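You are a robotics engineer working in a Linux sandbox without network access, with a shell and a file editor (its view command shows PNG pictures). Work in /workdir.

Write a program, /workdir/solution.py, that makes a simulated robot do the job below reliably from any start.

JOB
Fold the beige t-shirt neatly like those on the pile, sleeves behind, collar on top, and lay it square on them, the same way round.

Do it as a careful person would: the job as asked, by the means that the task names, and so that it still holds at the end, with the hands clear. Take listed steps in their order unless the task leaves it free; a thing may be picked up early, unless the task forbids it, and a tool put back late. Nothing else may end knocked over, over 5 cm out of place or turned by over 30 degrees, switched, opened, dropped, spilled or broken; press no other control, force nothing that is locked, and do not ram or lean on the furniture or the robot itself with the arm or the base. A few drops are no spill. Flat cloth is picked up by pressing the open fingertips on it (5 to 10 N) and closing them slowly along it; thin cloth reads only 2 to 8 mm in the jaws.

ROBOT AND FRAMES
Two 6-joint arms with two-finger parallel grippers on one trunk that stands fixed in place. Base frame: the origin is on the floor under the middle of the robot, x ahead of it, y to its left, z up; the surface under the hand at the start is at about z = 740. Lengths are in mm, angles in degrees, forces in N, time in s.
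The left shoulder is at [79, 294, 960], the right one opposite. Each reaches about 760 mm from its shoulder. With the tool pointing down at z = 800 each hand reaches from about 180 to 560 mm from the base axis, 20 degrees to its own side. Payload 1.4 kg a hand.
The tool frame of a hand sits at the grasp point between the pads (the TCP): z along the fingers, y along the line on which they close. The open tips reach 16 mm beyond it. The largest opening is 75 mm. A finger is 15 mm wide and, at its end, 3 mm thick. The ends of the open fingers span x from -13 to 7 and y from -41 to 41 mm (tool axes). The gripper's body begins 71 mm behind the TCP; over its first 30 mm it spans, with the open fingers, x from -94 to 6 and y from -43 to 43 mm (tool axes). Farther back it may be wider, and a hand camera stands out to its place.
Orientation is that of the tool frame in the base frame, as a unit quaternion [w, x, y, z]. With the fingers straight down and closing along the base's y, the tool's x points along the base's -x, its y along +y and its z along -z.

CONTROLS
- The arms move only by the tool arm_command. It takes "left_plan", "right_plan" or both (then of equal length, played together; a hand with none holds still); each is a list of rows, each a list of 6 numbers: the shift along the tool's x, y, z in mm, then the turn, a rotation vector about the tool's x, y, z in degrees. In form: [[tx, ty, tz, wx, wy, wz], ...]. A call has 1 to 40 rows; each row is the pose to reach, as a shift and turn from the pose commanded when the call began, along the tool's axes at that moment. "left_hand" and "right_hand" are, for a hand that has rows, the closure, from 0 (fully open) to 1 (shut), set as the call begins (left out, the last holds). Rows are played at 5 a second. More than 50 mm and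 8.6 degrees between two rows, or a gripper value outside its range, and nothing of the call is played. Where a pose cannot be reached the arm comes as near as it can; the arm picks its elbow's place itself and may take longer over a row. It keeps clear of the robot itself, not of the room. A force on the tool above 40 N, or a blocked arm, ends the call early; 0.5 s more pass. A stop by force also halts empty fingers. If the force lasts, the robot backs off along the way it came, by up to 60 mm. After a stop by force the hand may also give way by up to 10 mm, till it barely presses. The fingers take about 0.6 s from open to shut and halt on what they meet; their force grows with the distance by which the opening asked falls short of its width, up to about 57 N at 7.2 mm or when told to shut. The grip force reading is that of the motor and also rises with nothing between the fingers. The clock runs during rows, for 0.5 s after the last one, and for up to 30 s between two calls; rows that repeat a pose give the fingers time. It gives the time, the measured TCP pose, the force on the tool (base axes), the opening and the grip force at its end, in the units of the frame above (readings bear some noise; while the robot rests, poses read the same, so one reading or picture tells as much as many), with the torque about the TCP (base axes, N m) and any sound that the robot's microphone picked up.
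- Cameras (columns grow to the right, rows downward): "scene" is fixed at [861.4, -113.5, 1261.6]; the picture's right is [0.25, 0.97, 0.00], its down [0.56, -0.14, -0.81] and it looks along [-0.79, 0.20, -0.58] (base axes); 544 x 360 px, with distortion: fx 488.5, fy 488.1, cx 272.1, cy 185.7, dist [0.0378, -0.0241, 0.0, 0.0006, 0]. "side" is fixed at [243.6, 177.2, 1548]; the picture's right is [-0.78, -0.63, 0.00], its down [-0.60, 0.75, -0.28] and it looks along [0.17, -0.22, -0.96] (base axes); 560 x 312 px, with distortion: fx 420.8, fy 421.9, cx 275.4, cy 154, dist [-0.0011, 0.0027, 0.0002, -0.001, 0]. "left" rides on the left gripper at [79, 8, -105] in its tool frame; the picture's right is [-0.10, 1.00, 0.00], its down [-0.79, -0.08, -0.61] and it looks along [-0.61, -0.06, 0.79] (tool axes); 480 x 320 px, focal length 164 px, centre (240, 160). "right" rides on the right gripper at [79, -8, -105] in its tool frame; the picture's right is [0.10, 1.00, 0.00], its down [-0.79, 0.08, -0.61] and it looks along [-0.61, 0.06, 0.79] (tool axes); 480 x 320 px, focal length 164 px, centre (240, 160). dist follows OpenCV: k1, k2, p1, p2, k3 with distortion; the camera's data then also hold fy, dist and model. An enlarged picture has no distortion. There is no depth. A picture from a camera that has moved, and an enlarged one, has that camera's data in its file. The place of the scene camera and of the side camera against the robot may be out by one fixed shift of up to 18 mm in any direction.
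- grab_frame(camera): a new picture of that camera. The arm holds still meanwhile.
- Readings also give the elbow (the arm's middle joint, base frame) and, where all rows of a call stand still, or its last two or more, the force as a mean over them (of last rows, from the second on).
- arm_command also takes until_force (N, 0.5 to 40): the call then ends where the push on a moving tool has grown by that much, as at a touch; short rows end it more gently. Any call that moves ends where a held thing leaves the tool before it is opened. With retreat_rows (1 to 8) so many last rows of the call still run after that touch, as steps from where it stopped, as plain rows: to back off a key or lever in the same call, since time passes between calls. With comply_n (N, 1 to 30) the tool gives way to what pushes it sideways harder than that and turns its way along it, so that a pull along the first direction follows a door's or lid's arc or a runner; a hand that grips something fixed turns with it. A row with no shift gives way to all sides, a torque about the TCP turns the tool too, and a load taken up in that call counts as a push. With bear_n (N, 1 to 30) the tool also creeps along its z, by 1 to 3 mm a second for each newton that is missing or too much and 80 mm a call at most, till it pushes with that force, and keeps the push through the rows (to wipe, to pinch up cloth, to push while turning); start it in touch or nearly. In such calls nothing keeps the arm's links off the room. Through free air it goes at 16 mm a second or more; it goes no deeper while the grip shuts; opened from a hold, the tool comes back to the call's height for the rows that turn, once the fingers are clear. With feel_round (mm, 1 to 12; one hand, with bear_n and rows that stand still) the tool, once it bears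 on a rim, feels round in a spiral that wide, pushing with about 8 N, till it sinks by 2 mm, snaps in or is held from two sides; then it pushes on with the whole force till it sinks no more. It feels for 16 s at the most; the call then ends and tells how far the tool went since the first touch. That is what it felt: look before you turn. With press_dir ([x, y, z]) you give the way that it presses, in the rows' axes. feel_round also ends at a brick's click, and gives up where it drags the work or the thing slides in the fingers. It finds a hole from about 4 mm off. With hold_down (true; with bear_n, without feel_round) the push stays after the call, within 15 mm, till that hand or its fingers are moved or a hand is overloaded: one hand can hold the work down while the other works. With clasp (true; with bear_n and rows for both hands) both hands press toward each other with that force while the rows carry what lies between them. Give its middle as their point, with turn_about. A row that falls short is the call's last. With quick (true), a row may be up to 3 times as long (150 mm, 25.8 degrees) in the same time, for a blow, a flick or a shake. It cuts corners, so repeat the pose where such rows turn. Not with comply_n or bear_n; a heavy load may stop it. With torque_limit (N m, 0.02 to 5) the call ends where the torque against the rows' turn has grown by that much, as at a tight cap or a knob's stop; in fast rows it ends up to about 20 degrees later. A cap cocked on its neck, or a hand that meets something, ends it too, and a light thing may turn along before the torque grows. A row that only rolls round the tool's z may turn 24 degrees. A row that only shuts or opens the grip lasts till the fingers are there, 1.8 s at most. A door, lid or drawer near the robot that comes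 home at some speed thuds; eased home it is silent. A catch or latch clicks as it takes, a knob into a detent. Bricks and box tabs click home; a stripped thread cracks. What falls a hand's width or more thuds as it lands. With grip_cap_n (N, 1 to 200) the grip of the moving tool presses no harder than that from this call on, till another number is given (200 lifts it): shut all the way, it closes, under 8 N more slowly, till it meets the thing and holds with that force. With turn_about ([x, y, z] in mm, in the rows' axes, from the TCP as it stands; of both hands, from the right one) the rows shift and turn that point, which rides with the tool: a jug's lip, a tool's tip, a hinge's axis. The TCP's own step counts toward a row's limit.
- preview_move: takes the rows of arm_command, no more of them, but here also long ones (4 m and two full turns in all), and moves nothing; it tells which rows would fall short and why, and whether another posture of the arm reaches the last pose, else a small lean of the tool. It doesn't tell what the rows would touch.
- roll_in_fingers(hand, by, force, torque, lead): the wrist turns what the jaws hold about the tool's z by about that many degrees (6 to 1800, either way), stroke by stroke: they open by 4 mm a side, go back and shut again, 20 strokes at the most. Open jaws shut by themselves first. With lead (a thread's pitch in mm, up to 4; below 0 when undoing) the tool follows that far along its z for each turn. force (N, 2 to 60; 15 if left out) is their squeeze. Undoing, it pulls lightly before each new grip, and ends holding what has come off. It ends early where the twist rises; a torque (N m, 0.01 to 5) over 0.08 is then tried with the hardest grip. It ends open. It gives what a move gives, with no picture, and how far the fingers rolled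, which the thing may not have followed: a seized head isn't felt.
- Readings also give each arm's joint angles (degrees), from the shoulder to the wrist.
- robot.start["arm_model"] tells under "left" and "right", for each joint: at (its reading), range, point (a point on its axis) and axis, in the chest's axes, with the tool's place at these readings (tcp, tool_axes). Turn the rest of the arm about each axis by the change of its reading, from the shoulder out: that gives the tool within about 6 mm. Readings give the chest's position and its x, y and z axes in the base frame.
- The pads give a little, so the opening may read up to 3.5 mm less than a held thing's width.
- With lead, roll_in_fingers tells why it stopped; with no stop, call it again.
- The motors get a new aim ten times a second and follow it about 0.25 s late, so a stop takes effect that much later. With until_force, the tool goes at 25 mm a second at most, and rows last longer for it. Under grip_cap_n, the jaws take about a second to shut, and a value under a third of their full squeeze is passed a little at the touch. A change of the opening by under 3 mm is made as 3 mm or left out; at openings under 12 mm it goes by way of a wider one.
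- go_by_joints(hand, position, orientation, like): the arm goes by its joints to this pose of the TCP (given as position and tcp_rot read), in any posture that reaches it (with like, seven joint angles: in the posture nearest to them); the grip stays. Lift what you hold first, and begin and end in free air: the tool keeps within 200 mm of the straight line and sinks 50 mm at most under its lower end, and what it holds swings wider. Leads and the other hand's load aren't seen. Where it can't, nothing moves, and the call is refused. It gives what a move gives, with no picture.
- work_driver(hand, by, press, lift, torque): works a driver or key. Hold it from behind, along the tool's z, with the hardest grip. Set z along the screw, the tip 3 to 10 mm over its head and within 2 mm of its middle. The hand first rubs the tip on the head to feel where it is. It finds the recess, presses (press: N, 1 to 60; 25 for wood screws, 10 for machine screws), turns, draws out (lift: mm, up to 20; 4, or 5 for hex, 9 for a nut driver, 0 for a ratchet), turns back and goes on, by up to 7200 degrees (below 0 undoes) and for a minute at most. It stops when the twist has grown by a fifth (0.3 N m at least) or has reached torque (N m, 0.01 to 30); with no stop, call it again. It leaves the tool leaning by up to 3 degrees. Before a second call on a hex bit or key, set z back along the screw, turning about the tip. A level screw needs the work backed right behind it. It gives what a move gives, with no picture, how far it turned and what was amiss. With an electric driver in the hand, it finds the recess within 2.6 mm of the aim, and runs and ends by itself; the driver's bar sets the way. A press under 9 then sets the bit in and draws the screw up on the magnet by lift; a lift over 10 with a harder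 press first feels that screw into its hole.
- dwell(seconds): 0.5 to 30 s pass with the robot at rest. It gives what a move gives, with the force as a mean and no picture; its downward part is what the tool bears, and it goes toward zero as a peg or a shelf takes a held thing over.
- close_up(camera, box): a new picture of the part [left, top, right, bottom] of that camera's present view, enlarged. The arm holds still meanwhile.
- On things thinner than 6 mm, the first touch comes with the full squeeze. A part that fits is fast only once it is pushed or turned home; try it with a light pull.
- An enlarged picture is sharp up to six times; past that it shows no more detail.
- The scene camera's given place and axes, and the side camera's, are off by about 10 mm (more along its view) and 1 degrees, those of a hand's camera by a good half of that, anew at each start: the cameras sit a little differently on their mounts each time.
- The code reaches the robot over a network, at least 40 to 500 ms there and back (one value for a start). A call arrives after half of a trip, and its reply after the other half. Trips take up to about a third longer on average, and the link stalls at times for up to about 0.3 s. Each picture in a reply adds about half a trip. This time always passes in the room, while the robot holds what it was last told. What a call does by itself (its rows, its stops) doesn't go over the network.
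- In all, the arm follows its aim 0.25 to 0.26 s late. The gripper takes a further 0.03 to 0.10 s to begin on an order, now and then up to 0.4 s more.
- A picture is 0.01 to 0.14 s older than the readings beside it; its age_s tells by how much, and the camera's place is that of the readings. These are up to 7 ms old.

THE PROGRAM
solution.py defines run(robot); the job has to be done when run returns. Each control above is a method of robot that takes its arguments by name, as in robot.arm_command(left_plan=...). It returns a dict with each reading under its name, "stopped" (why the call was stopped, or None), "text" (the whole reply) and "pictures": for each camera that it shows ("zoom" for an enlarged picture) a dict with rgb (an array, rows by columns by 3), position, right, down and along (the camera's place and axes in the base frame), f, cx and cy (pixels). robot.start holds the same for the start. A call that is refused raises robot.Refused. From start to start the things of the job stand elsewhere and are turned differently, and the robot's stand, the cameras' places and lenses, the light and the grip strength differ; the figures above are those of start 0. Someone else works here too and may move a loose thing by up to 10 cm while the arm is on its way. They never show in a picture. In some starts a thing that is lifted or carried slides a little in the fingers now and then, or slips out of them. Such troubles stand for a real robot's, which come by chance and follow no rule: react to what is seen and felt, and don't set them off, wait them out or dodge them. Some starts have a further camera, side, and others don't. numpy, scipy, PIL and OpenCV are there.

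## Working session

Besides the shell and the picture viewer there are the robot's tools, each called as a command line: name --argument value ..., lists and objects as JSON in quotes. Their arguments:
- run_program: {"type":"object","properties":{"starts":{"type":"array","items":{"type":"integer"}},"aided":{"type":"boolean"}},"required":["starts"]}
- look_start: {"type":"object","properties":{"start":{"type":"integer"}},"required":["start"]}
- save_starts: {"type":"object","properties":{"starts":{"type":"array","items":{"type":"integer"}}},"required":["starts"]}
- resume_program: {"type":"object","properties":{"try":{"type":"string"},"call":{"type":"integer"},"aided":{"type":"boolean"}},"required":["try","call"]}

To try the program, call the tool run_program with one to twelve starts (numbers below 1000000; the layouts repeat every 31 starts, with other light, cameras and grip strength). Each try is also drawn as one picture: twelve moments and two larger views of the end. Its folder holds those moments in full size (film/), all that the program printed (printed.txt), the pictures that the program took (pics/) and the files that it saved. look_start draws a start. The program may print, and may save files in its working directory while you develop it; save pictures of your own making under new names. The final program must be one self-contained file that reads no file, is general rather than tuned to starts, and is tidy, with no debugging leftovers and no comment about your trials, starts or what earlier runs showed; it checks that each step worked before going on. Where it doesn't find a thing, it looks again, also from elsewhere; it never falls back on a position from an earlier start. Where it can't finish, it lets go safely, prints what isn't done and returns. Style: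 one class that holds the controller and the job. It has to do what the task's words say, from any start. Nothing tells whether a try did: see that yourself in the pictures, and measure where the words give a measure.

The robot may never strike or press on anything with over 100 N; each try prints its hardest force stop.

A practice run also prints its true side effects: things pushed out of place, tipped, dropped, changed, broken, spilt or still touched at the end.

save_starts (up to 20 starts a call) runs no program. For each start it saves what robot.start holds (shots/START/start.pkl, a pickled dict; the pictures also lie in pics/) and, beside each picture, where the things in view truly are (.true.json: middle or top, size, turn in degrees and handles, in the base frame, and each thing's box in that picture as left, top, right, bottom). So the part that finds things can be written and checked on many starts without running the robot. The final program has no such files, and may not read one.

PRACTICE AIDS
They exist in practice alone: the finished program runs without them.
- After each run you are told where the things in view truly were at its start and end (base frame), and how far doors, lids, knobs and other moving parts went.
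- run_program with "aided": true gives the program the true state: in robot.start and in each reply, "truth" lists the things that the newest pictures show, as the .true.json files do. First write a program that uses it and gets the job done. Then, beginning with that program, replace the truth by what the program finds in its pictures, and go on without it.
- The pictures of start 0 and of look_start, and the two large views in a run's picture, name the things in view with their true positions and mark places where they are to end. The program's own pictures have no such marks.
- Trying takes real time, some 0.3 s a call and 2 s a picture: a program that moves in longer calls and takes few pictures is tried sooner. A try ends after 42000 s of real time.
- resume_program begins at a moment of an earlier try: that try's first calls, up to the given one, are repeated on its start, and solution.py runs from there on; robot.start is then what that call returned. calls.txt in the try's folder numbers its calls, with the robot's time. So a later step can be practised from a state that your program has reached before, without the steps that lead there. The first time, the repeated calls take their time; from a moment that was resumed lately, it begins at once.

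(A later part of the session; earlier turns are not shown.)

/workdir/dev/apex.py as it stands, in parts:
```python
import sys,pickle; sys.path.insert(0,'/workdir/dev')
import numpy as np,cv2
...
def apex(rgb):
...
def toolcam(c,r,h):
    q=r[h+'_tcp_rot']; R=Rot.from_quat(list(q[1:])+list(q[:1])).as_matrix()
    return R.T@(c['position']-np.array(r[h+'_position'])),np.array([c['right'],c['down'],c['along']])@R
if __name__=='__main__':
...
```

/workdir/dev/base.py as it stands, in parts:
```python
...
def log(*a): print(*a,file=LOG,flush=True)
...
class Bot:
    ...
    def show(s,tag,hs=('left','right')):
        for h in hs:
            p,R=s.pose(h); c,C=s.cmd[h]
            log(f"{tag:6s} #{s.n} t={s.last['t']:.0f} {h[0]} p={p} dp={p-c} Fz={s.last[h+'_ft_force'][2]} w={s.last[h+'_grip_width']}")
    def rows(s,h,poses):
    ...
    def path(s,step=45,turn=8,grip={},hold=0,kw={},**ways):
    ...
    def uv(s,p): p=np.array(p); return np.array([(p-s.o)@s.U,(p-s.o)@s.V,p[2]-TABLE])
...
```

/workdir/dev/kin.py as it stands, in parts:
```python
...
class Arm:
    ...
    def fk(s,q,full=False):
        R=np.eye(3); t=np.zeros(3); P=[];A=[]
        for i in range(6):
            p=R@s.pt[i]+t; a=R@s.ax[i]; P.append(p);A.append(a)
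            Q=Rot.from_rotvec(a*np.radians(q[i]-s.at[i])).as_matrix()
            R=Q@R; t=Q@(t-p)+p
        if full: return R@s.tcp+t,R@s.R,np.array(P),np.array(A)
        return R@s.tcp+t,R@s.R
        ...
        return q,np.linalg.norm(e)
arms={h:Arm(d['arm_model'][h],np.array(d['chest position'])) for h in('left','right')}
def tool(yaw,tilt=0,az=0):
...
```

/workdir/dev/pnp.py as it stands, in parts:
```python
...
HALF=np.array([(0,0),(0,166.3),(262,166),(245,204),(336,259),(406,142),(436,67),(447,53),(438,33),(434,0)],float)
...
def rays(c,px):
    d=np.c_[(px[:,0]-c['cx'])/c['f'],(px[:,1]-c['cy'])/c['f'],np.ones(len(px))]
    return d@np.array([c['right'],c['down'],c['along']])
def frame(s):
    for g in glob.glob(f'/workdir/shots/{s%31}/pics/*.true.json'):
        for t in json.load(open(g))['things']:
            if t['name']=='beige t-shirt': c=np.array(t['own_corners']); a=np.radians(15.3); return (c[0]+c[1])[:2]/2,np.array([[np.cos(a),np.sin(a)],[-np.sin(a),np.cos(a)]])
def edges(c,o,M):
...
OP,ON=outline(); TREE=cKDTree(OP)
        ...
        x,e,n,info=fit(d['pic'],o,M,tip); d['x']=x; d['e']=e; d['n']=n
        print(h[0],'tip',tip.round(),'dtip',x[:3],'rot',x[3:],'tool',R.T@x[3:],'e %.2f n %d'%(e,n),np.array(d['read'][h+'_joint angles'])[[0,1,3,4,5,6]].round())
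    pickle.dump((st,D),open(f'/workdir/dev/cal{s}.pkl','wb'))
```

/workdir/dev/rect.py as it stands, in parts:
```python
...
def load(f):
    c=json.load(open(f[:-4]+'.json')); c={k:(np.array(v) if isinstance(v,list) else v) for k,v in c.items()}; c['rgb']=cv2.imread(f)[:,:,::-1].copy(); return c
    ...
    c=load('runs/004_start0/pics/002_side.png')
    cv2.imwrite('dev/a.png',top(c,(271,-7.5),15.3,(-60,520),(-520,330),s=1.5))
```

```bash
cd /workdir && cat > dev/jfit2.py <<'E'
import sys,pickle; sys.path.insert(0,'/workdir/dev')
import numpy as np
from scipy.optimize import least_squares
from scipy.spatial.transform import Rotation as Rot
from kin import Arm
from pnp import *
from apex import apex,toolcam
K=[0,1,3,4,5,6]
def rot(v): return Rot.from_rotvec(np.radians(v)).as_matrix()
def mount(d):
    h=d['h']; c=d['pic']; a=apex(c['rgb']); p,M=toolcam(c,d['read'],h)
    T=np.array([[4.3,-39,15],[4.3,39,15]])
    def res(x):
        q=(T-p-x[:3])@(M@rot(x[3:]).T).T; e=(q[:,:2]/q[:,2:]*c['f']+[c['cx'],c['cy']]-a).ravel()
        return np.r_[e/.3,x[:3]/7,x[3:]/.5]
    return least_squares(res,np.zeros(6)).x
OUT={}
for s in (9,4,12,16):
    st,D=pickle.load(open(f'/workdir/dev/cal{s}.pkl','rb')); o,M=frame(s)
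    for h in('right','left'):
        arm=Arm(st['arm_model'][h],np.array(st['chest position'])); E=[d for d in D if d['h']==h]
        ms=[]
        for d in E:
            try: ms.append(mount(d))
            except Exception: pass
        m=np.median(ms,0); print(s,h,'mount',m,np.median(np.abs(ms-m),0))
        prev=None; V=[]
        for d in E:
            q=np.array(d['read'][h+'_joint angles'])[K]; sg=np.zeros(6) if prev is None else q-prev; prev=q
            if d['e']>0.6: continue
            c=d['pic']; px,_=edges(c,o,M); qq=d['read'][h+'_tcp_rot']; R=Rot.from_quat(qq[1:]+qq[:1]).as_matrix(); tip=np.array(d['read'][h+'_position'])+R[:,2]*16
            d0=rays(c,px)@(R@rot(m[3:])@R.T).T; cp=c['position']+R@m[:3]
            def res(x):
                Q=rot(x[3:]); p=tip+x[:3]+Q@(cp-tip); dd=d0@Q.T
                t=(742-p[2])/np.minimum(dd[:,2],-1e-3); uv=(p[:2]+dd[:,:2]*t[:,None]-o)@M.T
                Dd,i=TREE.query(uv); e=((uv-OP[i])*ON[i]).sum(1); e=np.where(Dd>4,np.sign(e)*Dd,e)
                n=np.linalg.norm(dd,axis=1); return e/(t*n)*164*np.sqrt(-dd[:,2]/n)
            x=d['x'].copy()
            for sc in(8,3,1): r=least_squares(res,x,loss='cauchy',f_scale=sc); x=r.x
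            H=r.jac.T@r.jac/20; C=np.linalg.inv(H)
            x0,R0,P,A=arm.fk(q,True); J=np.vstack([np.cross(A,x0+R0[:,2]*16-P).T*np.pi/180,A.T]); dq=np.linalg.solve(J,x)
            V.append(dict(q=q,sg=sg,x=x,H=H,J=J,P=P,A=A,tip=tip,R=R,F=np.array(d['read'][h+'_ft_force']),T=np.array(d['read'][h+'_wrist_torque'])))
            print('  q',q.round().astype(int),'mv',np.sign(sg).astype(int),'dtip',x[:3],'+-',np.sqrt(np.diag(C))[:3],'dq',dq)
        OUT[s,h]=V
pickle.dump(OUT,open('/workdir/dev/views.pkl','wb'))
E
python3 dev/jfit2.py | cut -c1-170 | head -70
```

```text
9 right mount [-4.2 -0.9 -9.3  0.2 -0.1 -0.3] [0.8 0.5 0.5 0.  0.  0.1]
  q [28 16 82 81 89 13] mv [0 0 0 0 0 0] dtip [  5.9 -16.9  -3.4] +- [2.8 4.6 5.1] dq [-1.5  4.3 -4.2  4.7  1.9 -4.5]
  q [36 33 54 82 90  1] mv [ 1  1 -1  1  1 -1] dtip [  3.4 -21.3  -8.8] +- [4.  3.9 2.2] dq [-1.3  3.9 -4.3  5.7  2.1 -3.8]
  q [ 26  48  40  77  84 -38] mv [-1  1 -1 -1 -1 -1] dtip [ -5.1 -22.7 -13.9] +- [3.1 1.8 2. ] dq [-0.9  4.5 -5.6  7.4  2.7 -2.7]
  q [ 16  60  39  61  90 -60] mv [-1  1 -1 -1  1 -1] dtip [-16.8 -22.7 -14.9] +- [2.1 1.7 5.7] dq [-0.8  1.6 -0.8  5.2  2.9 -1.5]
  q [12 60 43 54 90 -4] mv [-1 -1  1 -1  1  1] dtip [-21.7 -18.1 -16.3] +- [3.8 1.2 3.2] dq [-0.2  0.1  2.2  3.5  3.3 -1.4]
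  q [37 52 41 55 97 20] mv [ 1 -1  1  1  1  1] dtip [-11.9 -18.5 -22.7] +- [6.  5.1 1.6] dq [ 1.2  0.2  2.8  2.5  5.9 -0.8]
  q [39 54 58 26 93  3] mv [ 1  1  1 -1 -1 -1] dtip [ -6.4 -16.4 -18.6] +- [6.6 3.7 1.6] dq [ 1.3  2.1 -2.4  5.6  7.  -1.1]
  q [41 34 67 79 90 55] mv [ 1 -1  1  1 -1  1] dtip [  6.2 -14.1  -4.4] +- [2.  2.9 1.3] dq [-0.5  6.3 -8.9  8.4  2.9 -3.9]
  q [ 46  12  93  76  90 -59] mv [ 1 -1  1 -1  1 -1] dtip [ 12.9 -13.5   1. ] +- [2.9 2.8 3.2] dq [-1.   4.8 -4.9  5.6  3.8 -3.9]
  q [ 48  13 118  48  90 -57] mv [ 1  1  1 -1  0  1] dtip [ 11.3 -17.4  -2.3] +- [3.5 1.3 6.3] dq [-0.6  3.5 -2.6  3.8  4.9 -3.6]
  q [ 25  14 118  48  90   9] mv [-1  1  1 -1  0  1] dtip [  2.6 -11.4   6.9] +- [ 3.6  3.5 11.5] dq [ 0.4  4.4 -6.4  7.7  3.5 -2.8]
  q [ 22  27  67  82  90 -64] mv [-1  1 -1  1  0 -1] dtip [ 3.2 -8.9 -6.2] +- [8.6 3.  3.8] dq [-0.1  4.4 -4.7  4.8  2.4 -3.4]
  q [ 27  28  67  83 102 -58] mv [ 1  1 -1  1  1  1] dtip [ 13.2 -18.3  -5.4] +- [15.7 19.7  6.4] dq [-2.9  5.7 -6.9  5.6  0.2 -6.3]
  q [49 40 56 82 90 33] mv [ 1  1 -1 -1 -1  1] dtip [ 11.4 -24.2  -2.6] +- [2.4 4.4 1.4] dq [-1.9  4.7 -7.   7.7  2.4 -4.9]
  q [32 22 66 84 91  7] mv [-1 -1  1  1  1 -1] dtip [  3.9 -16.6  -6.2] +- [3.  4.7 3.8] dq [-0.9  4.4 -4.7  5.5  2.3 -4. ]
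9 left mount [ 0.8 -2.4 -2.6  0.2 -0.  -0.2] [0.5 0.3 0.2 0.  0.  0. ]
  q [40  8 91 79 90 55] mv [0 0 0 0 0 0] dtip [ 4.2  6.6 -2.9] +- [3.6 4.3 4.8] dq [-1.2  2.1 -1.6  1.4 -0.  -4.4]
  q [36 28 64 81 90 31] mv [-1  1 -1  1  1 -1] dtip [-0.7  9.  -6.2] +- [3.4 4.  2.1] dq [-0.7  0.7  0.4  0.7 -0.2 -4. ]
  q [ 23  32  66  72  88 -11] mv [-1  1  1 -1 -1 -1] dtip [-2.5  3.7 -7.1] +- [3.2 2.1 2. ] dq [ 0.3  1.3 -0.4  1.3  0.8 -2.7]
  q [  7  46  63  71  89 -38] mv [-1  1 -1 -1  1 -1] dtip [-3.5 -2.7 -2.9] +- [2.1 1.1 2.8] dq [ 1.   1.  -0.7  1.4  1.  -1.9]
  q [ 2 49 58 72 90 16] mv [-1  1 -1  1  1  1] dtip [-9.9 -8.9 -8. ] +- [3.4 2.5 3.8] dq [ 2.  -3.2  7.4 -4.6  1.8 -0.2]
  q [ 4 35 98 29 96 18] mv [ 1 -1  1 -1  1  1] dtip [-3.3 -0.  -7.5] +- [1.3 1.3 2. ] dq [ 0.   2.9 -3.5  4.  -0.5 -1.9]
  q [ 31  51  41  67 104  44] mv [ 1  1 -1  1  1  1] dtip [ -9.   -8.9 -11.3] +- [4.3 6.9 1.8] dq [ 2.8  3.2 -3.7  3.3  4.3 -0. ]
  q [ 34  51  67  27 108  24] mv [ 1 -1  1 -1  1 -1] dtip [ -3.9  -3.2 -10. ] +- [4.  4.  1.2] dq [ 1.8  4.2 -6.6  6.3  4.1 -0.7]
  q [43 34 66 80 90 88] mv [ 1 -1 -1  1 -1  1] dtip [ 3.8  4.8 -5.4] +- [2.1 3.  1.3] dq [-0.7  3.  -3.6  2.7  0.2 -3.7]
  q [ 56  21  82  78  90 -18] mv [ 1 -1  1 -1 -1 -1] dtip [ 8.3  3.5 -1.4] +- [2.9 2.6 3.2] dq [-0.4  3.8 -4.2  3.8  1.4 -3.1]
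  q [ 58  23 104  52  90 -16] mv [ 1  1  1 -1  0  1] dtip [10.5  6.3  4.4] +- [2.  2.1 4.9] dq [-0.9  3.4 -5.2  5.9  1.3 -4. ]
  q [ 43   7 126  47  90  58] mv [-1 -1  1 -1 -1  1] dtip [1.5 5.1 1.3] +- [1.6 2.  2.9] dq [-0.5  2.4 -2.8  3.1  0.4 -3.8]
  q [ 27  12  88  80  90 -28] mv [-1  1 -1  1  1 -1] dtip [ 4.7  3.  -4.6] +- [6.5 3.7 3.3] dq [-0.   2.6 -1.7  1.4  0.8 -3.2]
  q [ 30  14  86  83  96 -24] mv [ 1  1 -1  1  1  1] dtip [ 5.   5.3 -4.9] +- [8.1 4.2 3.6] dq [-0.6  2.  -0.9  0.8  0.5 -3.5]
  q [47 46 45 83 90 62] mv [ 1  1 -1  1 -1  1] dtip [ 2.3 10.7 -4.2] +- [2.1 3.7 1.5] dq [-1.   1.5 -1.7  2.2 -0.2 -4. ]
  q [37 15 74 83 90 43] mv [-1 -1  1  1  1 -1] dtip [-0.4  8.  -6.3] +- [3.7 4.3 3.6] dq [-0.7  0.8  0.3  0.7  0.  -3.9]
4 right mount [-0.4 -2.1 -3.5 -0.2 -0.   0.3] [0.3 0.2 0.2 0.  0.  0. ]
  q [17 10 90 79 90  2] mv [0 0 0 0 0 0] dtip [ 1.7 -6.8 -1.7] +- [2.7 5.1 5. ] dq [-0.1  3.1 -2.8  2.9  1.4 -2.7]
  q [27 28 63 83 90 -7] mv [ 1  1 -1  1  1 -1] dtip [-0.7 -9.2 -6.5] +- [4. 4. 2.] dq [-0.2  2.1 -1.5  2.5  1.4 -2.5]
  q [ 18  48  40  83  83 -46] mv [-1  1 -1  1 -1 -1] dtip [-5.2 -6.4 -9.8] +- [3.2 2.  2. ] dq [ 0.2  2.9 -3.   3.8  1.5 -1.9]
  q [  9  59  40  64  90 -66] mv [-1  1  1 -1  1 -1] dtip [-11.   -3.9  -9.1] +- [1.9 1.3 5.2] dq [ 0.3  1.5 -1.4  3.5  1.6 -1.2]
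  q [  5  60  38  59  90 -10] mv [-1  1 -1 -1  1  1] dtip [-14.1  -4.8 -21.9] +- [2.5 0.9 3.5] dq [ -0.1  -6.8  17.8 -10.    0.2  -2.1]
  q [30 52 36 67 94 14] mv [ 1 -1 -1  1  1  1] dtip [-18.5  -4.7 -16.1] +- [6.8 5.  2. ] dq [ 2.3 -6.3 14.9 -6.2  5.3  0.2]
  q [32 46 77 18 89 -2] mv [ 1 -1  1 -1 -1 -1] dtip [ -8.1  -2.3 -16.4] +- [5.  3.7 1.3] dq [ 2.2  1.6 -0.7  2.1  6.2 -0.3]
  q [33 24 82 74 91 47] mv [ 1 -1  1  1  1  1] dtip [ 1.2 -5.1 -3.3] +- [2.  2.9 1.3] dq [ 0.5  4.5 -5.4  5.2  2.1 -2.5]
  q [ 36   1 104  75  90 -69] mv [ 1 -1  1  1 -1 -1] dtip [ 5.5 -2.3  0. ] +- [2.9 2.8 3.4] dq [ 0.8  3.8 -3.2  3.   2.5 -2. ]
  q [ 37   3 129  46  90 -68] mv [ 1  1  1 -1  0  1] dtip [ 3.3 -8.1 -5.6] +- [ 4.4  2.2 10.5] dq [ 0.5  2.5 -0.4  0.4  3.2 -2.1]
  q [ 12   8 125  46  90  -4] mv [-1  1 -1 -1 -1  1] dtip [-0.4 -2.4  3.8] +- [2.  1.9 2.9] dq [ 1.5  2.9 -3.7  4.4  2.3 -1.3]
  q [ 12  23  73  82  90 -73] mv [-1  1 -1  1  1 -1] dtip [ 3.   0.1 -4.9] +- [7.3 2.3 3.4] dq [ 0.6  3.7 -3.8  3.4  1.2 -2.3]
  q [ 18  26  72  82 103 -67] mv [ 1  1 -1  1  1  1] dtip [ 5.1 -3.8 -4.3] +- [11.4  3.8  3.8] dq [-0.3  3.4 -3.5  3.   0.8 -3.3]
  q [42 30 71 79 91 26] mv [ 1  1 -1 -1 -1  1] dtip [  5.8 -14.6  -1.2] +- [2.4 4.  1.6] dq [-1.2  3.3 -4.2  4.8  1.5 -3.9]
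  q [22 15 75 83 90 -3] mv [-1 -1  1  1 -1 -1] dtip [-0.2 -5.6 -4.3] +- [3.  5.1 3.9] dq [ 0.4  3.  -2.6  3.2  1.8 -2.4]
4 left mount [-8.7 -2.2 12.1 -0.2 -0.   0.3] [0.3 0.2 0.3 0.  0.  0.1]
  q [48 21 76 83 90 63] mv [0 0 0 0 0 0] dtip [ 0.3  3.2 -4.9] +- [3.2 4.1 4. ] dq [ 0.9  0.4  0.3 -0.5  1.9 -4.3]
  q [43 36 51 81 90 38] mv [-1  1 -1 -1  1 -1] dtip [ 0.3  3.4 -7. ] +- [3.4 4.6 1.9] dq [ 0.6 -0.   1.4 -1.   1.4 -4.8]
  q [31 42 50 77 90 -4] mv [-1  1 -1 -1 -1 -1] dtip [-0.8 -0.4 -6.1] +- [3.6 2.1 2. ] dq [ 1.3 -0.2  1.8 -1.3  2.1 -3.7]
  q [ 15  51  55  74  90 -29] mv [-1  1  1 -1  1 -1] dtip [-1.4 -4.5 -5. ] +- [1.7 0.9 3.2] dq [ 1.6 -0.6  2.4 -1.8  1.7 -3.5]
  q [13 37 95 31 99 27] mv [ 1 -1  1 -1  1  1] dtip [-2.8 -0.2 -6.3] +- [1.2 1.6 1.2] dq [ 0.6  1.7 -1.5  1.5  0.5 -3.3]
  q [ 38  52  43  57 105  51] mv [ 1  1 -1  1  1  1] dtip [-19.3 -13.5  -9.8] +- [ 6.4 14.5  3.1] dq [ 4.9 -2.2  6.3 -3.3  8.  -1.1]
  q [ 40  63  41  41 111  29] mv [ 1  1 -1 -1  1 -1] dtip [-5.3 -7.  -6.3] +- [3.6 4.  1.1] dq [ 2.4  5.3 -9.   6.   5.  -2.7]
  q [49 43 52 81 90 94] mv [ 1 -1  1  1 -1  1] dtip [-1.3 -1.5 -6.2] +- [2.1 3.  1.1] dq [ 1.1  3.1 -4.5  2.6  2.3 -4.1]
  q [ 61  34  62  83  90 -13] mv [ 1 -1  1  1 -1 -1] dtip [ 8.  -6.9 -1.4] +- [3.3 2.9 3.6] dq [ 1.   4.9 -7.1  4.   2.4 -3.8]
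  q [ 63  35  85  59  90 -12] mv [ 1  1  1 -1 -1  1] dtip [ 9.4 -5.   4.3] +- [2.2 3.4 5.2] dq [ 0.8  4.1 -7.3  5.7  2.4 -4.6]
  q [ 52  18 114  49  90  67] mv [-1 -1  1 -1  0  1] dtip [-0.7  3.  -4.7] +- [1.5 2.1 3.3] dq [ 1.3  0.6 -0.  -0.5  2.1 -4.4]
  q [ 37  20  78  82  90 -18] mv [-1  1 -1  1  1 -1] dtip [ 7.8 -1.1 -4. ] +- [5.8 3.3 3. ] dq [ 0.8  1.8 -1.3  0.1  1.5 -4.6]
  q [ 38  21  76  83  94 -16] mv [ 1  1 -1  1  1  1] dtip [ 9.3  0.3 -3.9] +- [5.8 3.5 2.8] dq [ 0.3  1.7 -1.2 -0.1  1.3 -4.9]
  q [52 50 38 76 89 67] mv [ 1  1 -1 -1 -1  1] dtip [-0.8  3.4 -7.4] +- [3.7 3.  1.2] dq [ 0.6  0.9 -0.5  0.3  1.6 -4.7]
  q [45 22 66 81 90 50] mv [-1 -1  1  1  1 -1] dtip [-0.9  3.6 -7.2] +- [3.5 4.  3. ] dq [ 0.8 -0.3  1.8 -1.4  1.6 -4.8]
12 right mount [-3.6  2.5 10.8  0.1  0.  -0.2] [0.2 0.2 0.1 0.  0.  0. ]
  q [30 26 68 82 90 15] mv [0 0 0 0 0 0] dtip [ 3.8 -3.6 -0.8] +- [2.9 3.6 3.3] dq [-1.4  2.4 -3.   2.6 -0.5  2.5]
  q [36 42 41 81 90  2] mv [ 1  1 -1 -1  1 -1] dtip [ 1.9 -7.  -6.4] +- [5.3 4.1 2.4] dq [-1.5  1.7 -1.6  1.9 -1.1  2.7]
  q [ 28  49  41  66  85 -37] mv [-1  1  1 -1 -1 -1] dtip [  0.7  -2.9 -14. ] +- [4.8 9.  3.6] dq [-0.9  2.9 -2.7  1.7 -1.1  3.5]
  q [ 18  59  44  48  90 -57] mv [-1  1  1 -1  1 -1] dtip [ -6.4   0.1 -14.3] +- [2.2 2.6 3.9] dq [-0.2  1.5 -0.7  0.9 -0.6  4.7]
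```

```bash
cd /workdir && cat > dev/t.py <<'E'
import sys,pickle; sys.path.insert(0,'/workdir/dev')
from pnp import *
import json
pts=[]
for s in (9,4,12,16):
    st,D=pickle.load(open(f'/workdir/dev/cal{s}.pkl','rb')); o,M=frame(s)
    for d in D:
        if d['e']>0.5: continue
        c=d['pic'];h=d['h']; px,_=edges(c,o,M); d0=rays(c,px); x=d['x']; q=d['read'][h+'_tcp_rot']; R=Rot.from_quat(q[1:]+q[:1]).as_matrix(); tip=np.array(d['read'][h+'_position'])+R[:,2]*16
        R=Rot.from_rotvec(np.radians(x[3:])).as_matrix(); p=tip+x[:3]+R@(c['position']-tip); dd=d0@R.T
        t=(742-p[2])/np.minimum(dd[:,2],-1e-3); uv=(p[:2]+dd[:,:2]*t[:,None]-o)@M.T
        pts.append(uv[t*np.linalg.norm(dd,axis=1)<420])
P=np.vstack(pts); k=2.6
im=np.zeros((int(500*k),int(580*k)),np.float32); i=((470-P[:,0])*k).astype(int); j=((290-P[:,1])*k).astype(int); m=(i>=0)&(j>=0)&(i<im.shape[0])&(j<im.shape[1])
np.add.at(im,(i[m],j[m]),1); im=cv2.cvtColor(np.clip(im*90,0,255).astype(np.uint8),cv2.COLOR_GRAY2BGR)
for p in OP[::3]: cv2.circle(im,(int((290-p[1])*k),int((470-p[0])*k)),1,(0,0,255),-1)
cv2.imwrite('dev/a.png',im[:,:])
for g in glob.glob('/workdir/shots/9/pics/*.true.json')[:1]:
    for t in json.load(open(g))['things']:
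        if 'shirt' in t['name']: print(t)
E
python3 dev/t.py
```

```text
{'name': 'beige t-shirt', 'centre': [459.0, 18.0, 742.0], 'corners': [[279.0, -204.0, 742.0], [636.0, -195.0, 743.0], [503.0, 292.0, 743.0], [191.0, 118.0, 742.0]], 'top_z': 748.0, 'own_corners': [[279.0, -204.0, 742.0], [191.0, 118.0, 742.0], [503.0, 292.0, 743.0], [636.0, -195.0, 743.0]], 'lies_open': 1.0, 'neck': [654.0, 72.0, 742.0], 'box': [143, 42, 397, 306]}
{'name': 'folded beige t-shirt', 'centre': [471.0, -390.0, 771.0], 'size': [189.0, 229.0, 21.0], 'yaw': -86.0, 'tilt': 0, 'foot_top_z': [761.0, 782.0], 'box': [408, 54, 487, 113]}
{'name': 'folded beige t-shirt', 'centre': [473.0, -384.0, 750.0], 'size': [189.0, 229.0, 21.0], 'yaw': -89.0, 'tilt': 0, 'foot_top_z': [738.0, 762.0], 'box': [361, 45, 477, 118]}
```

View /workdir/dev/a.png

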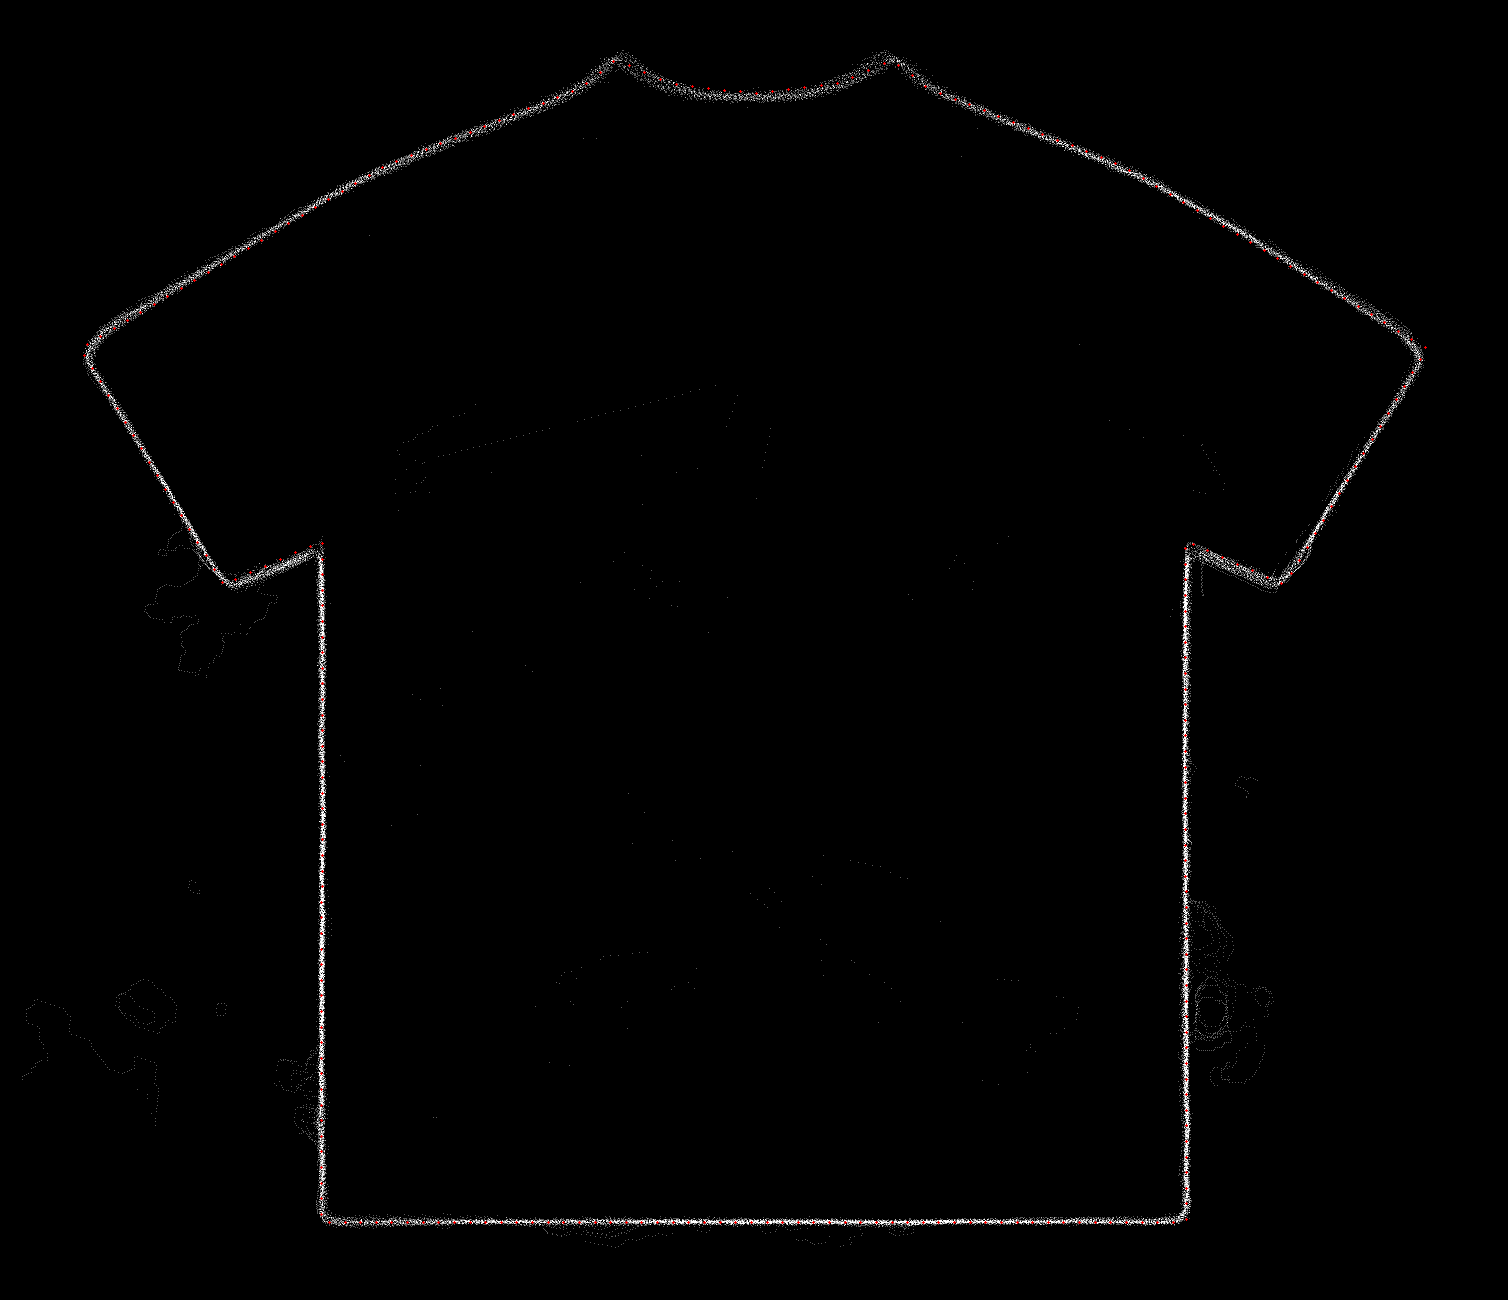

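```bash
cd /workdir && cat > dev/ba.py <<'E'
import sys,pickle; sys.path.insert(0,'/workdir/dev')
from pnp import *
H0=np.array([(0,0),(0,166.3),(130,166),(260,166),(245,203),(337,259),(370,203),(403,147),(420,108),(435,68),(447,52),(437,33),(433,16),(432,0)],float)
def poly(H): return np.vstack([H,H[-2:0:-1]*[1,-1]])
def dist(uv,H,seg=None):
    A=poly(H); B=np.roll(A,-1,0); T=B-A; L=np.linalg.norm(T,axis=1); T/=L[:,None]
    if seg is None:
        d=uv[:,None]-A; s=np.clip((d*T).sum(2),0,L); D=np.linalg.norm(d-s[...,None]*T,axis=2); seg=D.argmin(1); i=np.arange(len(uv))
        return seg,(D[i,seg]<5)&(s[i,seg]>2)&(s[i,seg]<L[seg]-2)
    d=uv-A[seg]; return d[:,0]*T[seg,1]-d[:,1]*T[seg,0]
V=[]
for s in (9,4,12,16):
    st,D=pickle.load(open(f'/workdir/dev/cal{s}.pkl','rb')); o,M=frame(s)
    for d in D:
        if d['e']>0.5: continue
        c=d['pic'];h=d['h']; px,_=edges(c,o,M); q=d['read'][h+'_tcp_rot']; R=Rot.from_quat(q[1:]+q[:1]).as_matrix(); tip=np.array(d['read'][h+'_position'])+R[:,2]*16
        V.append(dict(d0=rays(c,px),x=d['x'].copy(),tip=tip,c=c['position'],o=o,M=M))
def proj(v,x):
    R=Rot.from_rotvec(np.radians(x[3:])).as_matrix(); p=v['tip']+x[:3]+R@(v['c']-v['tip']); dd=v['d0']@R.T
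    t=(742-p[2])/np.minimum(dd[:,2],-1e-3); n=np.linalg.norm(dd,axis=1)
    return (p[:2]+dd[:,:2]*t[:,None]-v['o'])@v['M'].T,164/(t*n)*np.sqrt(np.abs(dd[:,2])/n)
free=[(i,j) for i in range(2,len(H0)) for j in (0,1) if (i,j) not in[(len(H0)-1,1),(2,0),(6,1),(8,1),(11,1),(12,1),(7,1)]]
H=H0.copy(); bias=0
for it in range(8):
    S=np.eye(len(free)+1)*1e-2; g=np.zeros(len(free)+1); keep=[]; tot=[]
    for v in V:
        uv,w=proj(v,v['x']); seg,m=dist(uv,H); e=dist(uv,H,seg)*w+bias; W=m/(1+(e/.7)**2); tot.append(np.median(np.abs(e)))
        Jx=np.array([(dist(proj(v,v['x']+1e-3*k)[0],H,seg)*w+bias-e)/1e-3 for k in np.eye(6)]).T
        Jh=[]
        for ij in free: G=H.copy(); G[ij]+=1e-3; Jh.append((dist(uv,G,seg)*w+bias-e)/1e-3)
        Jh=np.array(Jh+[np.ones(len(e))]).T
        A=Jx.T@(W[:,None]*Jx)+1e-3*np.eye(6); B=Jx.T@(W[:,None]*Jh); a=Jx.T@(W*e)
        S+=Jh.T@(W[:,None]*Jh)-B.T@np.linalg.solve(A,B); g+=Jh.T@(W*e)-B.T@np.linalg.solve(A,a); keep.append((A,B,a))
    dh=-np.linalg.solve(S,g)
    for ij,d in zip(free,dh): H[ij]+=d
    bias+=dh[-1]
    for v,(A,B,a) in zip(V,keep): v['x']-=np.linalg.solve(A,a+B@dh)
    print(np.mean(tot),bias)
print(H.round(1).tolist())
E
python3 dev/ba.py
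```

```text
0.25481893544298195 0.16230846049424133
0.19924313586646258 0.23458652481233835
0.1959832882283016 0.24494218139526155
0.19368152227614477 0.24280921721578513
0.19351687225861133 0.2360943091014321
0.19358947825656347 0.228584786248323
0.19382110955552928 0.22240504525456065
0.19383604961464468 0.216036571939748
[[0.0, 0.0], [0.0, 166.3], [130.0, 165.9], [260.9, 166.3], [246.0, 203.5], [340.1, 261.3], [376.3, 203.0], [405.7, 147.0], [420.7, 108.0], [436.8, 67.2], [448.5, 53.2], [437.6, 33.0], [433.9, 16.0], [433.7, 0.0]]
```

```bash
cd /workdir && sed -i 's/^HALF=.*/HALF=np.array([(0,0),(0,166.3),(261,166.2),(246,203.5),(340.1,261.3),(376.3,203),(405.7,147),(420.7,108),(436.8,67.2),(448.5,53.2),(437.6,33),(433.9,16),(433.7,0)],float)/' dev/pnp.py && python3 dev/jfit2.py > /dev/null; cat > dev/jfit3.py <<'E'
import pickle,numpy as np
np.set_printoptions(precision=2,suppress=True,linewidth=220)
OUT=pickle.load(open('/workdir/dev/views.pkl','rb'))
def grav(P,A,x):
    ms=[(0.5*(P[1]+P[2]),1.0,2),(0.5*(P[2]+P[3]),1.0,3),(P[4],0.5,4),(0.5*(P[5]+x),1.0,6)]
    t=np.zeros(6)
    for p,m,n in ms:
        for i in range(n): t[i]+=np.cross(p-P[i],[0,0,-9.81*m])@A[i]/1000
    return t
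def feats(v,ex):
    J=v['J']; own=[J]; com=[]; so=[4]*6; t=grav(v['P'],v['A'],v['tip']); q0=np.array([30,35,65,65,90,0])
    S=np.zeros((6,0))
    def add(k,F,s):
        if k in ex: com.append(F)
        if k.upper() in ex: own.append(F); so.extend([s]*F.shape[1])
    add('g',(J*t)[:,1:5],.3); add('b',J*np.sign(v['sg']),.2); add('s',J*(v['q']-q0)/57.3,1); add('o',np.eye(6)[:,:3],5); add('r',np.vstack([np.cross(np.eye(3),v['tip']-[400,0,740]).T*np.pi/180,np.eye(3)]),1)
    add('m',np.vstack([v['R'],np.zeros((3,3))]),2); add('n',np.vstack([np.zeros((3,3)),v['R']]),.5)
    add('h',np.c_[J*np.sin(np.radians(v['q'])),J*np.cos(np.radians(v['q']))],.5)
    return np.hstack(own),np.array(so,float),np.hstack(com) if com else S
def fit(ex,show=False):
    rows=[];rhs=[]; keys=list(OUT); n=None
    for ki,k in enumerate(keys):
        for v in OUT[k]:
            O,so,C=feats(v,ex); n=O.shape[1]; L=np.linalg.cholesky(v['H']*4).T
            A=np.zeros((6,n*len(keys)+C.shape[1])); A[:,ki*n:ki*n+n]=O; A[:,n*len(keys):]=C
            rows.append((A,L,v['x'],k,v))
    N=rows[0][0].shape[1]; pri=np.diag(np.r_[np.tile(1/so,len(keys)),np.ones(N-n*len(keys))*.1]); w=np.ones(len(rows))
    for it in range(5):
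        A=np.vstack([L@a*wi for (a,L,x,_,_),wi in zip(rows,w)]+[pri]); b=np.r_[np.concatenate([L@x*wi for (a,L,x,_,_),wi in zip(rows,w)]),np.zeros(N)]
        th=np.linalg.lstsq(A,b,rcond=None)[0]; chi=np.array([np.linalg.norm(L@(x-a@th)) for a,L,x,_,_ in rows]); w=1/np.sqrt(1+(chi/np.median(chi))**2)
    E=np.array([x-a@th for a,L,x,_,_ in rows])
    print(f'{ex:8s} chi {np.median(chi):.1f} rms',np.sqrt(np.mean(E**2,0)),'common',th[n*len(keys):])
    if show:
        for ki,k in enumerate(keys): print('   ',k,th[ki*n:ki*n+n])
    return rows,E
if __name__=='__main__':
    for ex in ('','g','b','s','gb','gs','gbs','gG','gbB','gbGB','gbO','gbOR','gbM','gbMN','gbS','gbH','gbGBOR','gbGBMN','gbo','gbm','gbn'): fit(ex)
    fit('gbGB',True); fit('gbOR',True)
E
python3 dev/jfit3.py
```

```text
         chi 10.7 rms [3.43 3.06 3.46 0.54 0.69 0.51] common []
g        chi 9.2 rms [3.37 2.98 3.2  0.53 0.69 0.51] common [-0.04 -0.16  0.9   0.31]
b        chi 8.3 rms [3.1  2.94 3.58 0.51 0.66 0.48] common [-0.22 -0.05  0.03 -0.1  -0.17  0.02]
s        chi 8.0 rms [2.97 2.86 3.16 0.53 0.69 0.56] common [-1.4  -0.89 -0.6  -1.06 -0.24 -0.39]
gb       chi 8.1 rms [2.92 2.96 3.32 0.49 0.66 0.52] common [-0.03 -0.12  0.72  0.24 -0.23 -0.02  0.04 -0.06 -0.16  0.05]
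gs       chi 8.2 rms [2.96 2.86 3.15 0.54 0.69 0.57] common [-0.02 -0.1   0.28 -0.17 -1.46 -0.62 -0.48 -0.83 -0.44 -0.39]
gbs      chi 6.8 rms [2.89 2.86 3.16 0.5  0.67 0.56] common [-0.03 -0.15  0.32 -0.12 -0.11 -0.01  0.06 -0.04 -0.1   0.1  -1.   -0.53 -0.57 -0.7  -0.43 -0.38]
gG       chi 8.4 rms [2.64 3.25 3.22 0.5  0.64 0.51] common [-0.03 -0.37  1.06  0.39]
gbB      chi 6.8 rms [2.71 3.16 3.34 0.48 0.64 0.5 ] common [-0.05 -0.07  0.83  0.07 -0.23 -0.1  -0.02 -0.09 -0.18  0.03]
gbGB     chi 5.8 rms [2.31 3.24 3.4  0.48 0.63 0.5 ] common [-0.04 -0.3   0.99  0.17 -0.23 -0.08 -0.   -0.09 -0.15  0.02]
gbO      chi 5.9 rms [2.77 2.49 3.26 0.45 0.61 0.51] common [ 0.12 -0.36  0.72 -0.25 -0.13 -0.02  0.01 -0.05 -0.11  0.1 ]
gbOR     chi 5.1 rms [2.42 2.33 3.24 0.43 0.54 0.48] common [ 0.09 -0.3   0.64 -0.32 -0.11 -0.01  0.01 -0.05 -0.11  0.04]
gbM      chi 7.4 rms [2.59 3.21 3.41 0.48 0.65 0.5 ] common [-0.04 -0.2   0.78 -0.14 -0.21 -0.01  0.03 -0.06 -0.15  0.06]
gbMN     chi 6.6 rms [2.21 3.25 3.35 0.44 0.6  0.48] common [-0.03 -0.22  0.77 -0.02 -0.22 -0.02  0.03 -0.05 -0.14  0.03]
gbS      chi 5.6 rms [2.06 2.85 3.03 0.49 0.64 0.64] common [ 0.07 -0.31  0.4  -0.16 -0.12 -0.02  0.05 -0.04 -0.11  0.11]
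gbH      chi 5.3 rms [2.17 2.75 2.95 0.5  0.64 0.6 ] common [ 0.   -0.06  0.38 -0.08 -0.12 -0.03  0.05 -0.07 -0.11  0.13]
gbGBOR   chi 4.6 rms [2.16 2.32 3.23 0.45 0.51 0.47] common [ 0.08 -0.38  0.84 -0.43 -0.09 -0.07 -0.02 -0.07 -0.11  0.03]
gbGBMN   chi 5.3 rms [2.08 3.28 3.32 0.44 0.65 0.48] common [-0.04 -0.31  1.    0.09 -0.24 -0.08 -0.01 -0.08 -0.14 -0.  ]
gbo      chi 6.8 rms [3.13 2.68 3.28 0.49 0.65 0.57] common [ 0.07 -0.25  0.73 -0.01 -0.16 -0.    0.02 -0.06 -0.11  0.08  7.83 -0.98 -1.67]
gbm      chi 8.1 rms [2.75 3.03 3.4  0.49 0.65 0.52] common [-0.04 -0.13  0.66 -0.   -0.23 -0.01  0.04 -0.05 -0.15  0.06 -0.25 -0.38 -1.86]
gbn      chi 8.1 rms [2.9  2.98 3.32 0.49 0.65 0.52] common [-0.03 -0.13  0.75  0.26 -0.23 -0.01  0.05 -0.06 -0.15  0.05  0.01  0.03  0.4 ]
gbGB     chi 5.8 rms [2.31 3.24 3.4  0.48 0.63 0.5 ] common [-0.04 -0.3   0.99  0.17 -0.23 -0.08 -0.   -0.09 -0.15  0.02]
    (9, 'right') [-0.48  4.26 -0.44  6.15  3.06 -2.88  0.06 -0.73  1.09 -0.54  0.04 -0.26 -0.18 -0.13 -0.05 -0.03]
    (9, 'left') [ 0.47  3.25 -3.07  2.65  1.18 -2.32 -0.07  0.36 -0.21 -0.8   0.05  0.15  0.05  0.05 -0.    0.13]
    (4, 'right') [ 0.05  4.41 -2.11  5.01  1.72 -2.5  -0.01 -0.31  0.03  0.46 -0.12 -0.12 -0.05 -0.07 -0.04 -0.1 ]
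    (4, 'left') [ 1.09  1.3  -0.92  0.46  2.08 -4.24  0.04  0.21 -0.31 -0.2   0.04  0.09  0.05  0.09  0.06  0.01]
    (12, 'right') [-0.46  1.45 -0.76  1.91  0.14  3.69  0.04  0.11 -0.41 -0.15  0.05 -0.    0.09 -0.03 -0.01  0.01]
    (12, 'left') [ 0.16  6.15 -3.26  5.72  1.36 -3.16 -0.09 -0.34  0.37  0.79 -0.1  -0.03  0.02  0.03  0.08 -0.08]
    (16, 'right') [-0.42 -0.98  2.09 -1.95 -0.99  4.36  0.05  0.3  -0.27 -0.25  0.12  0.09 -0.01  0.17  0.05  0.12]
    (16, 'left') [-0.34  0.89 -0.55  0.07 -0.74 -1.48 -0.02  0.39 -0.28  0.7  -0.07  0.09  0.03 -0.1  -0.08 -0.05]
gbOR     chi 5.1 rms [2.42 2.33 3.24 0.43 0.54 0.48] common [ 0.09 -0.3   0.64 -0.32 -0.11 -0.01  0.01 -0.05 -0.11  0.04]
    (9, 'right') [-0.5   3.53 -1.93  6.06  3.23 -3.16 11.16  8.56 10.95  1.16 -0.99  0.27]
    (9, 'left') [ 0.03 -1.09  1.42  2.53  0.79 -2.5   7.72 -5.17 -6.86  0.09 -0.22 -0.5 ]
    (4, 'right') [-0.31  2.17 -0.61  4.31  1.58 -2.26 10.65  7.08  7.02  0.4  -1.64  0.57]
    (4, 'left') [ 0.9  -0.32  1.29  0.46  1.94 -4.31  3.57 -4.3   0.02  0.1  -0.3   0.08]
    (12, 'right') [-0.74 -0.71  1.85  1.53 -0.2   3.81  6.39  3.49  0.01  0.07 -0.56  0.51]
    (12, 'left') [-0.61  0.56  1.2   4.    0.62 -2.92 14.74 -7.91  2.86 -0.03 -1.24 -1.22]
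    (16, 'right') [-0.4  -0.25  1.62 -1.01 -1.1   4.55 -1.21 -1.62  3.24 -0.06 -0.73  0.02]
    (16, 'left') [-0.7   0.23  2.88 -0.54 -0.86 -1.52  7.29 -4.51 11.85 -0.34 -1.22 -0.31]
```

```bash
cd /workdir && cat > dev/t.py <<'E'
import sys,pickle; sys.path.insert(0,'/workdir/dev')
from pnp import *
np.set_printoptions(precision=2)
poly=np.vstack([HALF,HALF[-2:0:-1]*[1,-1]])
G=np.zeros((1400,1400),np.uint8); cv2.fillPoly(G,[(poly[:,::-1]+[700,400]).astype(np.int32)],1)
SD=cv2.distanceTransform(G,2,3)-cv2.distanceTransform(1-G,2,3)
ims=[]
for s in (9,4,12,16):
    st,D=pickle.load(open(f'/workdir/dev/cal{s}.pkl','rb')); o,M=frame(s)
    for h in ('right','left'):
        im=np.zeros((400,400,3),np.float32); me=[]
        for d in D:
            if d['e']>0.5 or d['h']!=h: continue
            c=d['pic']; yy,xx=np.mgrid[0:320,0:480]; d0=rays(c,np.c_[xx.ravel(),yy.ravel()]+.5); x=d['x']; q=d['read'][h+'_tcp_rot']; R=Rot.from_quat(q[1:]+q[:1]).as_matrix(); tip=np.array(d['read'][h+'_position'])+R[:,2]*16
            R=Rot.from_rotvec(np.radians(x[3:])).as_matrix(); p=tip+x[:3]+R@(c['position']-tip); dd=d0@R.T
            t=(742-p[2])/np.minimum(dd[:,2],-1e-3); uv=(p[:2]+dd[:,:2]*t[:,None]-o)@M.T
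            sd=SD[np.clip(uv[:,0]+400,0,1399).astype(int),np.clip(uv[:,1]+700,0,1399).astype(int)]
            f=cv2.GaussianBlur(c['rgb'].astype(np.float32),(0,0),.8).reshape(-1,3)+2; a=np.log(f[:,0]/f[:,1]); b=np.log(f[:,1]/f[:,2]); up=(yy.ravel()<128)
            for ch,m in ((1,(sd>6)&up),(2,(sd<-6)&(sd>-60)&(uv[:,0]>-25)&up)):
                np.add.at(im[...,ch],(np.clip(400-(b[m]+.1)*400,0,399).astype(int),np.clip((a[m]+.1)*400,0,399).astype(int)),1)
            me.append(np.r_[np.median(f[(sd>6)&up],0),np.median(f[(sd<-6)&(sd>-60)&(uv[:,0]>-25)&up],0)])
        print(s,h,np.nanmedian(me,0),np.nanstd(me,0))
        im=np.clip(np.log1p(im)*45,0,255).astype(np.uint8); im[::40,::40]=255; ims.append(im)
cv2.imwrite('dev/a.png',np.vstack([np.hstack(ims[:4]),np.hstack(ims[4:])]))
# servo error
for s in (9,16):
    st,D=pickle.load(open(f'/workdir/dev/cal{s}.pkl','rb'))
    for d in D[:16]:
        h=d['h'];q=d['read'][h+'_tcp_rot']; R=Rot.from_quat(q[1:]+q[:1]).as_matrix(); tip=np.array(d['read'][h+'_position'])+R[:,2]*16
        print(s,int(np.hypot(tip[0]-60,tip[1]+300)),(tip-d['cmd'][0]).round(1),np.degrees(Rot.from_matrix(R@d['cmd'][1].T).as_rotvec()).round(1))
E
python3 dev/t.py 2>&1 | grep -v Warn
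```

```text
9 right [201.01 167.15 127.91 155.6  102.7   62.31] [19.93 18.23 15.76 16.35 10.75  6.75]
9 left [173.67 148.69 117.24 136.13  91.37  56.37] [14.14 12.92 10.86 13.16  7.21  4.97]
4 right [179.09 165.25 135.74 135.1   97.93  64.41] [17.25 17.12 15.46 13.19  9.96  7.26]
4 left [184.06 159.53 126.09 140.32  94.83  56.73] [23.45 21.82 18.19 23.3  13.44  7.12]
12 right [157.33 141.18 114.27 112.84  79.8   51.6 ] [14.69 14.67 12.99 14.99 11.76  9.22]
12 left [165.65 141.   113.87 126.07  83.73  54.84] [11.84 10.8   9.19  8.46  5.49  4.49]
16 right [153.09 137.43 118.51 115.24  79.07  51.65] [ 9.87  9.6   9.48 14.5  10.29  7.22]
16 left [192.9  158.54 129.31 148.97  94.37  60.68] [10.97  9.36  8.26 14.33  8.56  4.81]
9 307 [-0.3 -0.6  2. ] [ 1.  -0.6 -0.2]
9 412 [-0.2  2.   4. ] [ 0.7 -0.5 -0.5]
9 491 [-2.8  1.3  6.4] [-0.3 -1.1 -0.3]
9 567 [-0.7  3.2  3.9] [ 0.5 -0.2  0.2]
9 563 [ -5.6   2.5 -12.5] [-0.2  1.7  0.6]
9 568 [0.7 0.7 5.6] [-0.6 -0.3  0.1]
9 576 [0.7 4.7 6.7] [ 0.9 -0.5  0.5]
9 619 [ 5.4 -1.6 13.2] [ 0.6 -1.  -0.7]
9 396 [ 3.9  2.1 -5.7] [-0.3 -0.2  0.6]
9 301 [-0.2 -1.4 -1.9] [-1.1  0.7 -0.6]
9 287 [2.5 1.9 5.8] [ 0.4 -0.8  0. ]
9 259 [-1.7 -1.2 -0.4] [-0.5  0.4  0.6]
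9 387 [0.  2.  2.3] [ 0.1 -0.8  0. ]
9 388 [1.4 1.9 4.2] [ 1.1 -0.6  0.2]
9 414 [-1.2 -5.9  2.6] [-0.3 -0.4  0. ]
9 355 [ 2.6  3.  -4.5] [-0.6 -0.1 -0.4]
16 403 [-1.7 -0.6  0.8] [ 0.8 -0.2  0.3]
16 502 [-5.9 -6.   2.6] [-0.3  1.  -0.4]
16 584 [-4.  -1.9  6.4] [-0.3 -0.1 -0.6]
16 649 [-4.6  0.6  1.7] [0.3 0.9 0.2]
16 653 [-1.7  3.4  0.9] [-0.  -0.   0.9]
16 653 [-1.6  3.   9. ] [ 0.4 -0.3  0.5]
16 671 [-0.  -1.3 -9.5] [-0.5  0.6  0.4]
16 710 [-0.1 -7.1  1.6] [-0.4  0.9 -0.8]
16 492 [  1.   -0.5 -12.3] [-1.2  0.6  0.8]
16 403 [ 1.3  0.9 -6. ] [ 0.   0.8 -0.5]
16 385 [1.4 1.2 6.8] [ 1.1 -0.3  0.2]
16 356 [-2.3 -0.5 -4.3] [-0.3  1.2  0.7]
16 476 [ 0.2 -0.5  3.2] [-0.1 -0.9 -0.5]
16 476 [ 0.5 -1.8  4. ] [ 0.6 -0.5  0.4]
16 518 [ 2.1 -3.5  3.1] [-0.2 -0.4  0.2]
16 452 [ 2.4  1.6 -7.5] [-0.5  0.6 -0.5]
```

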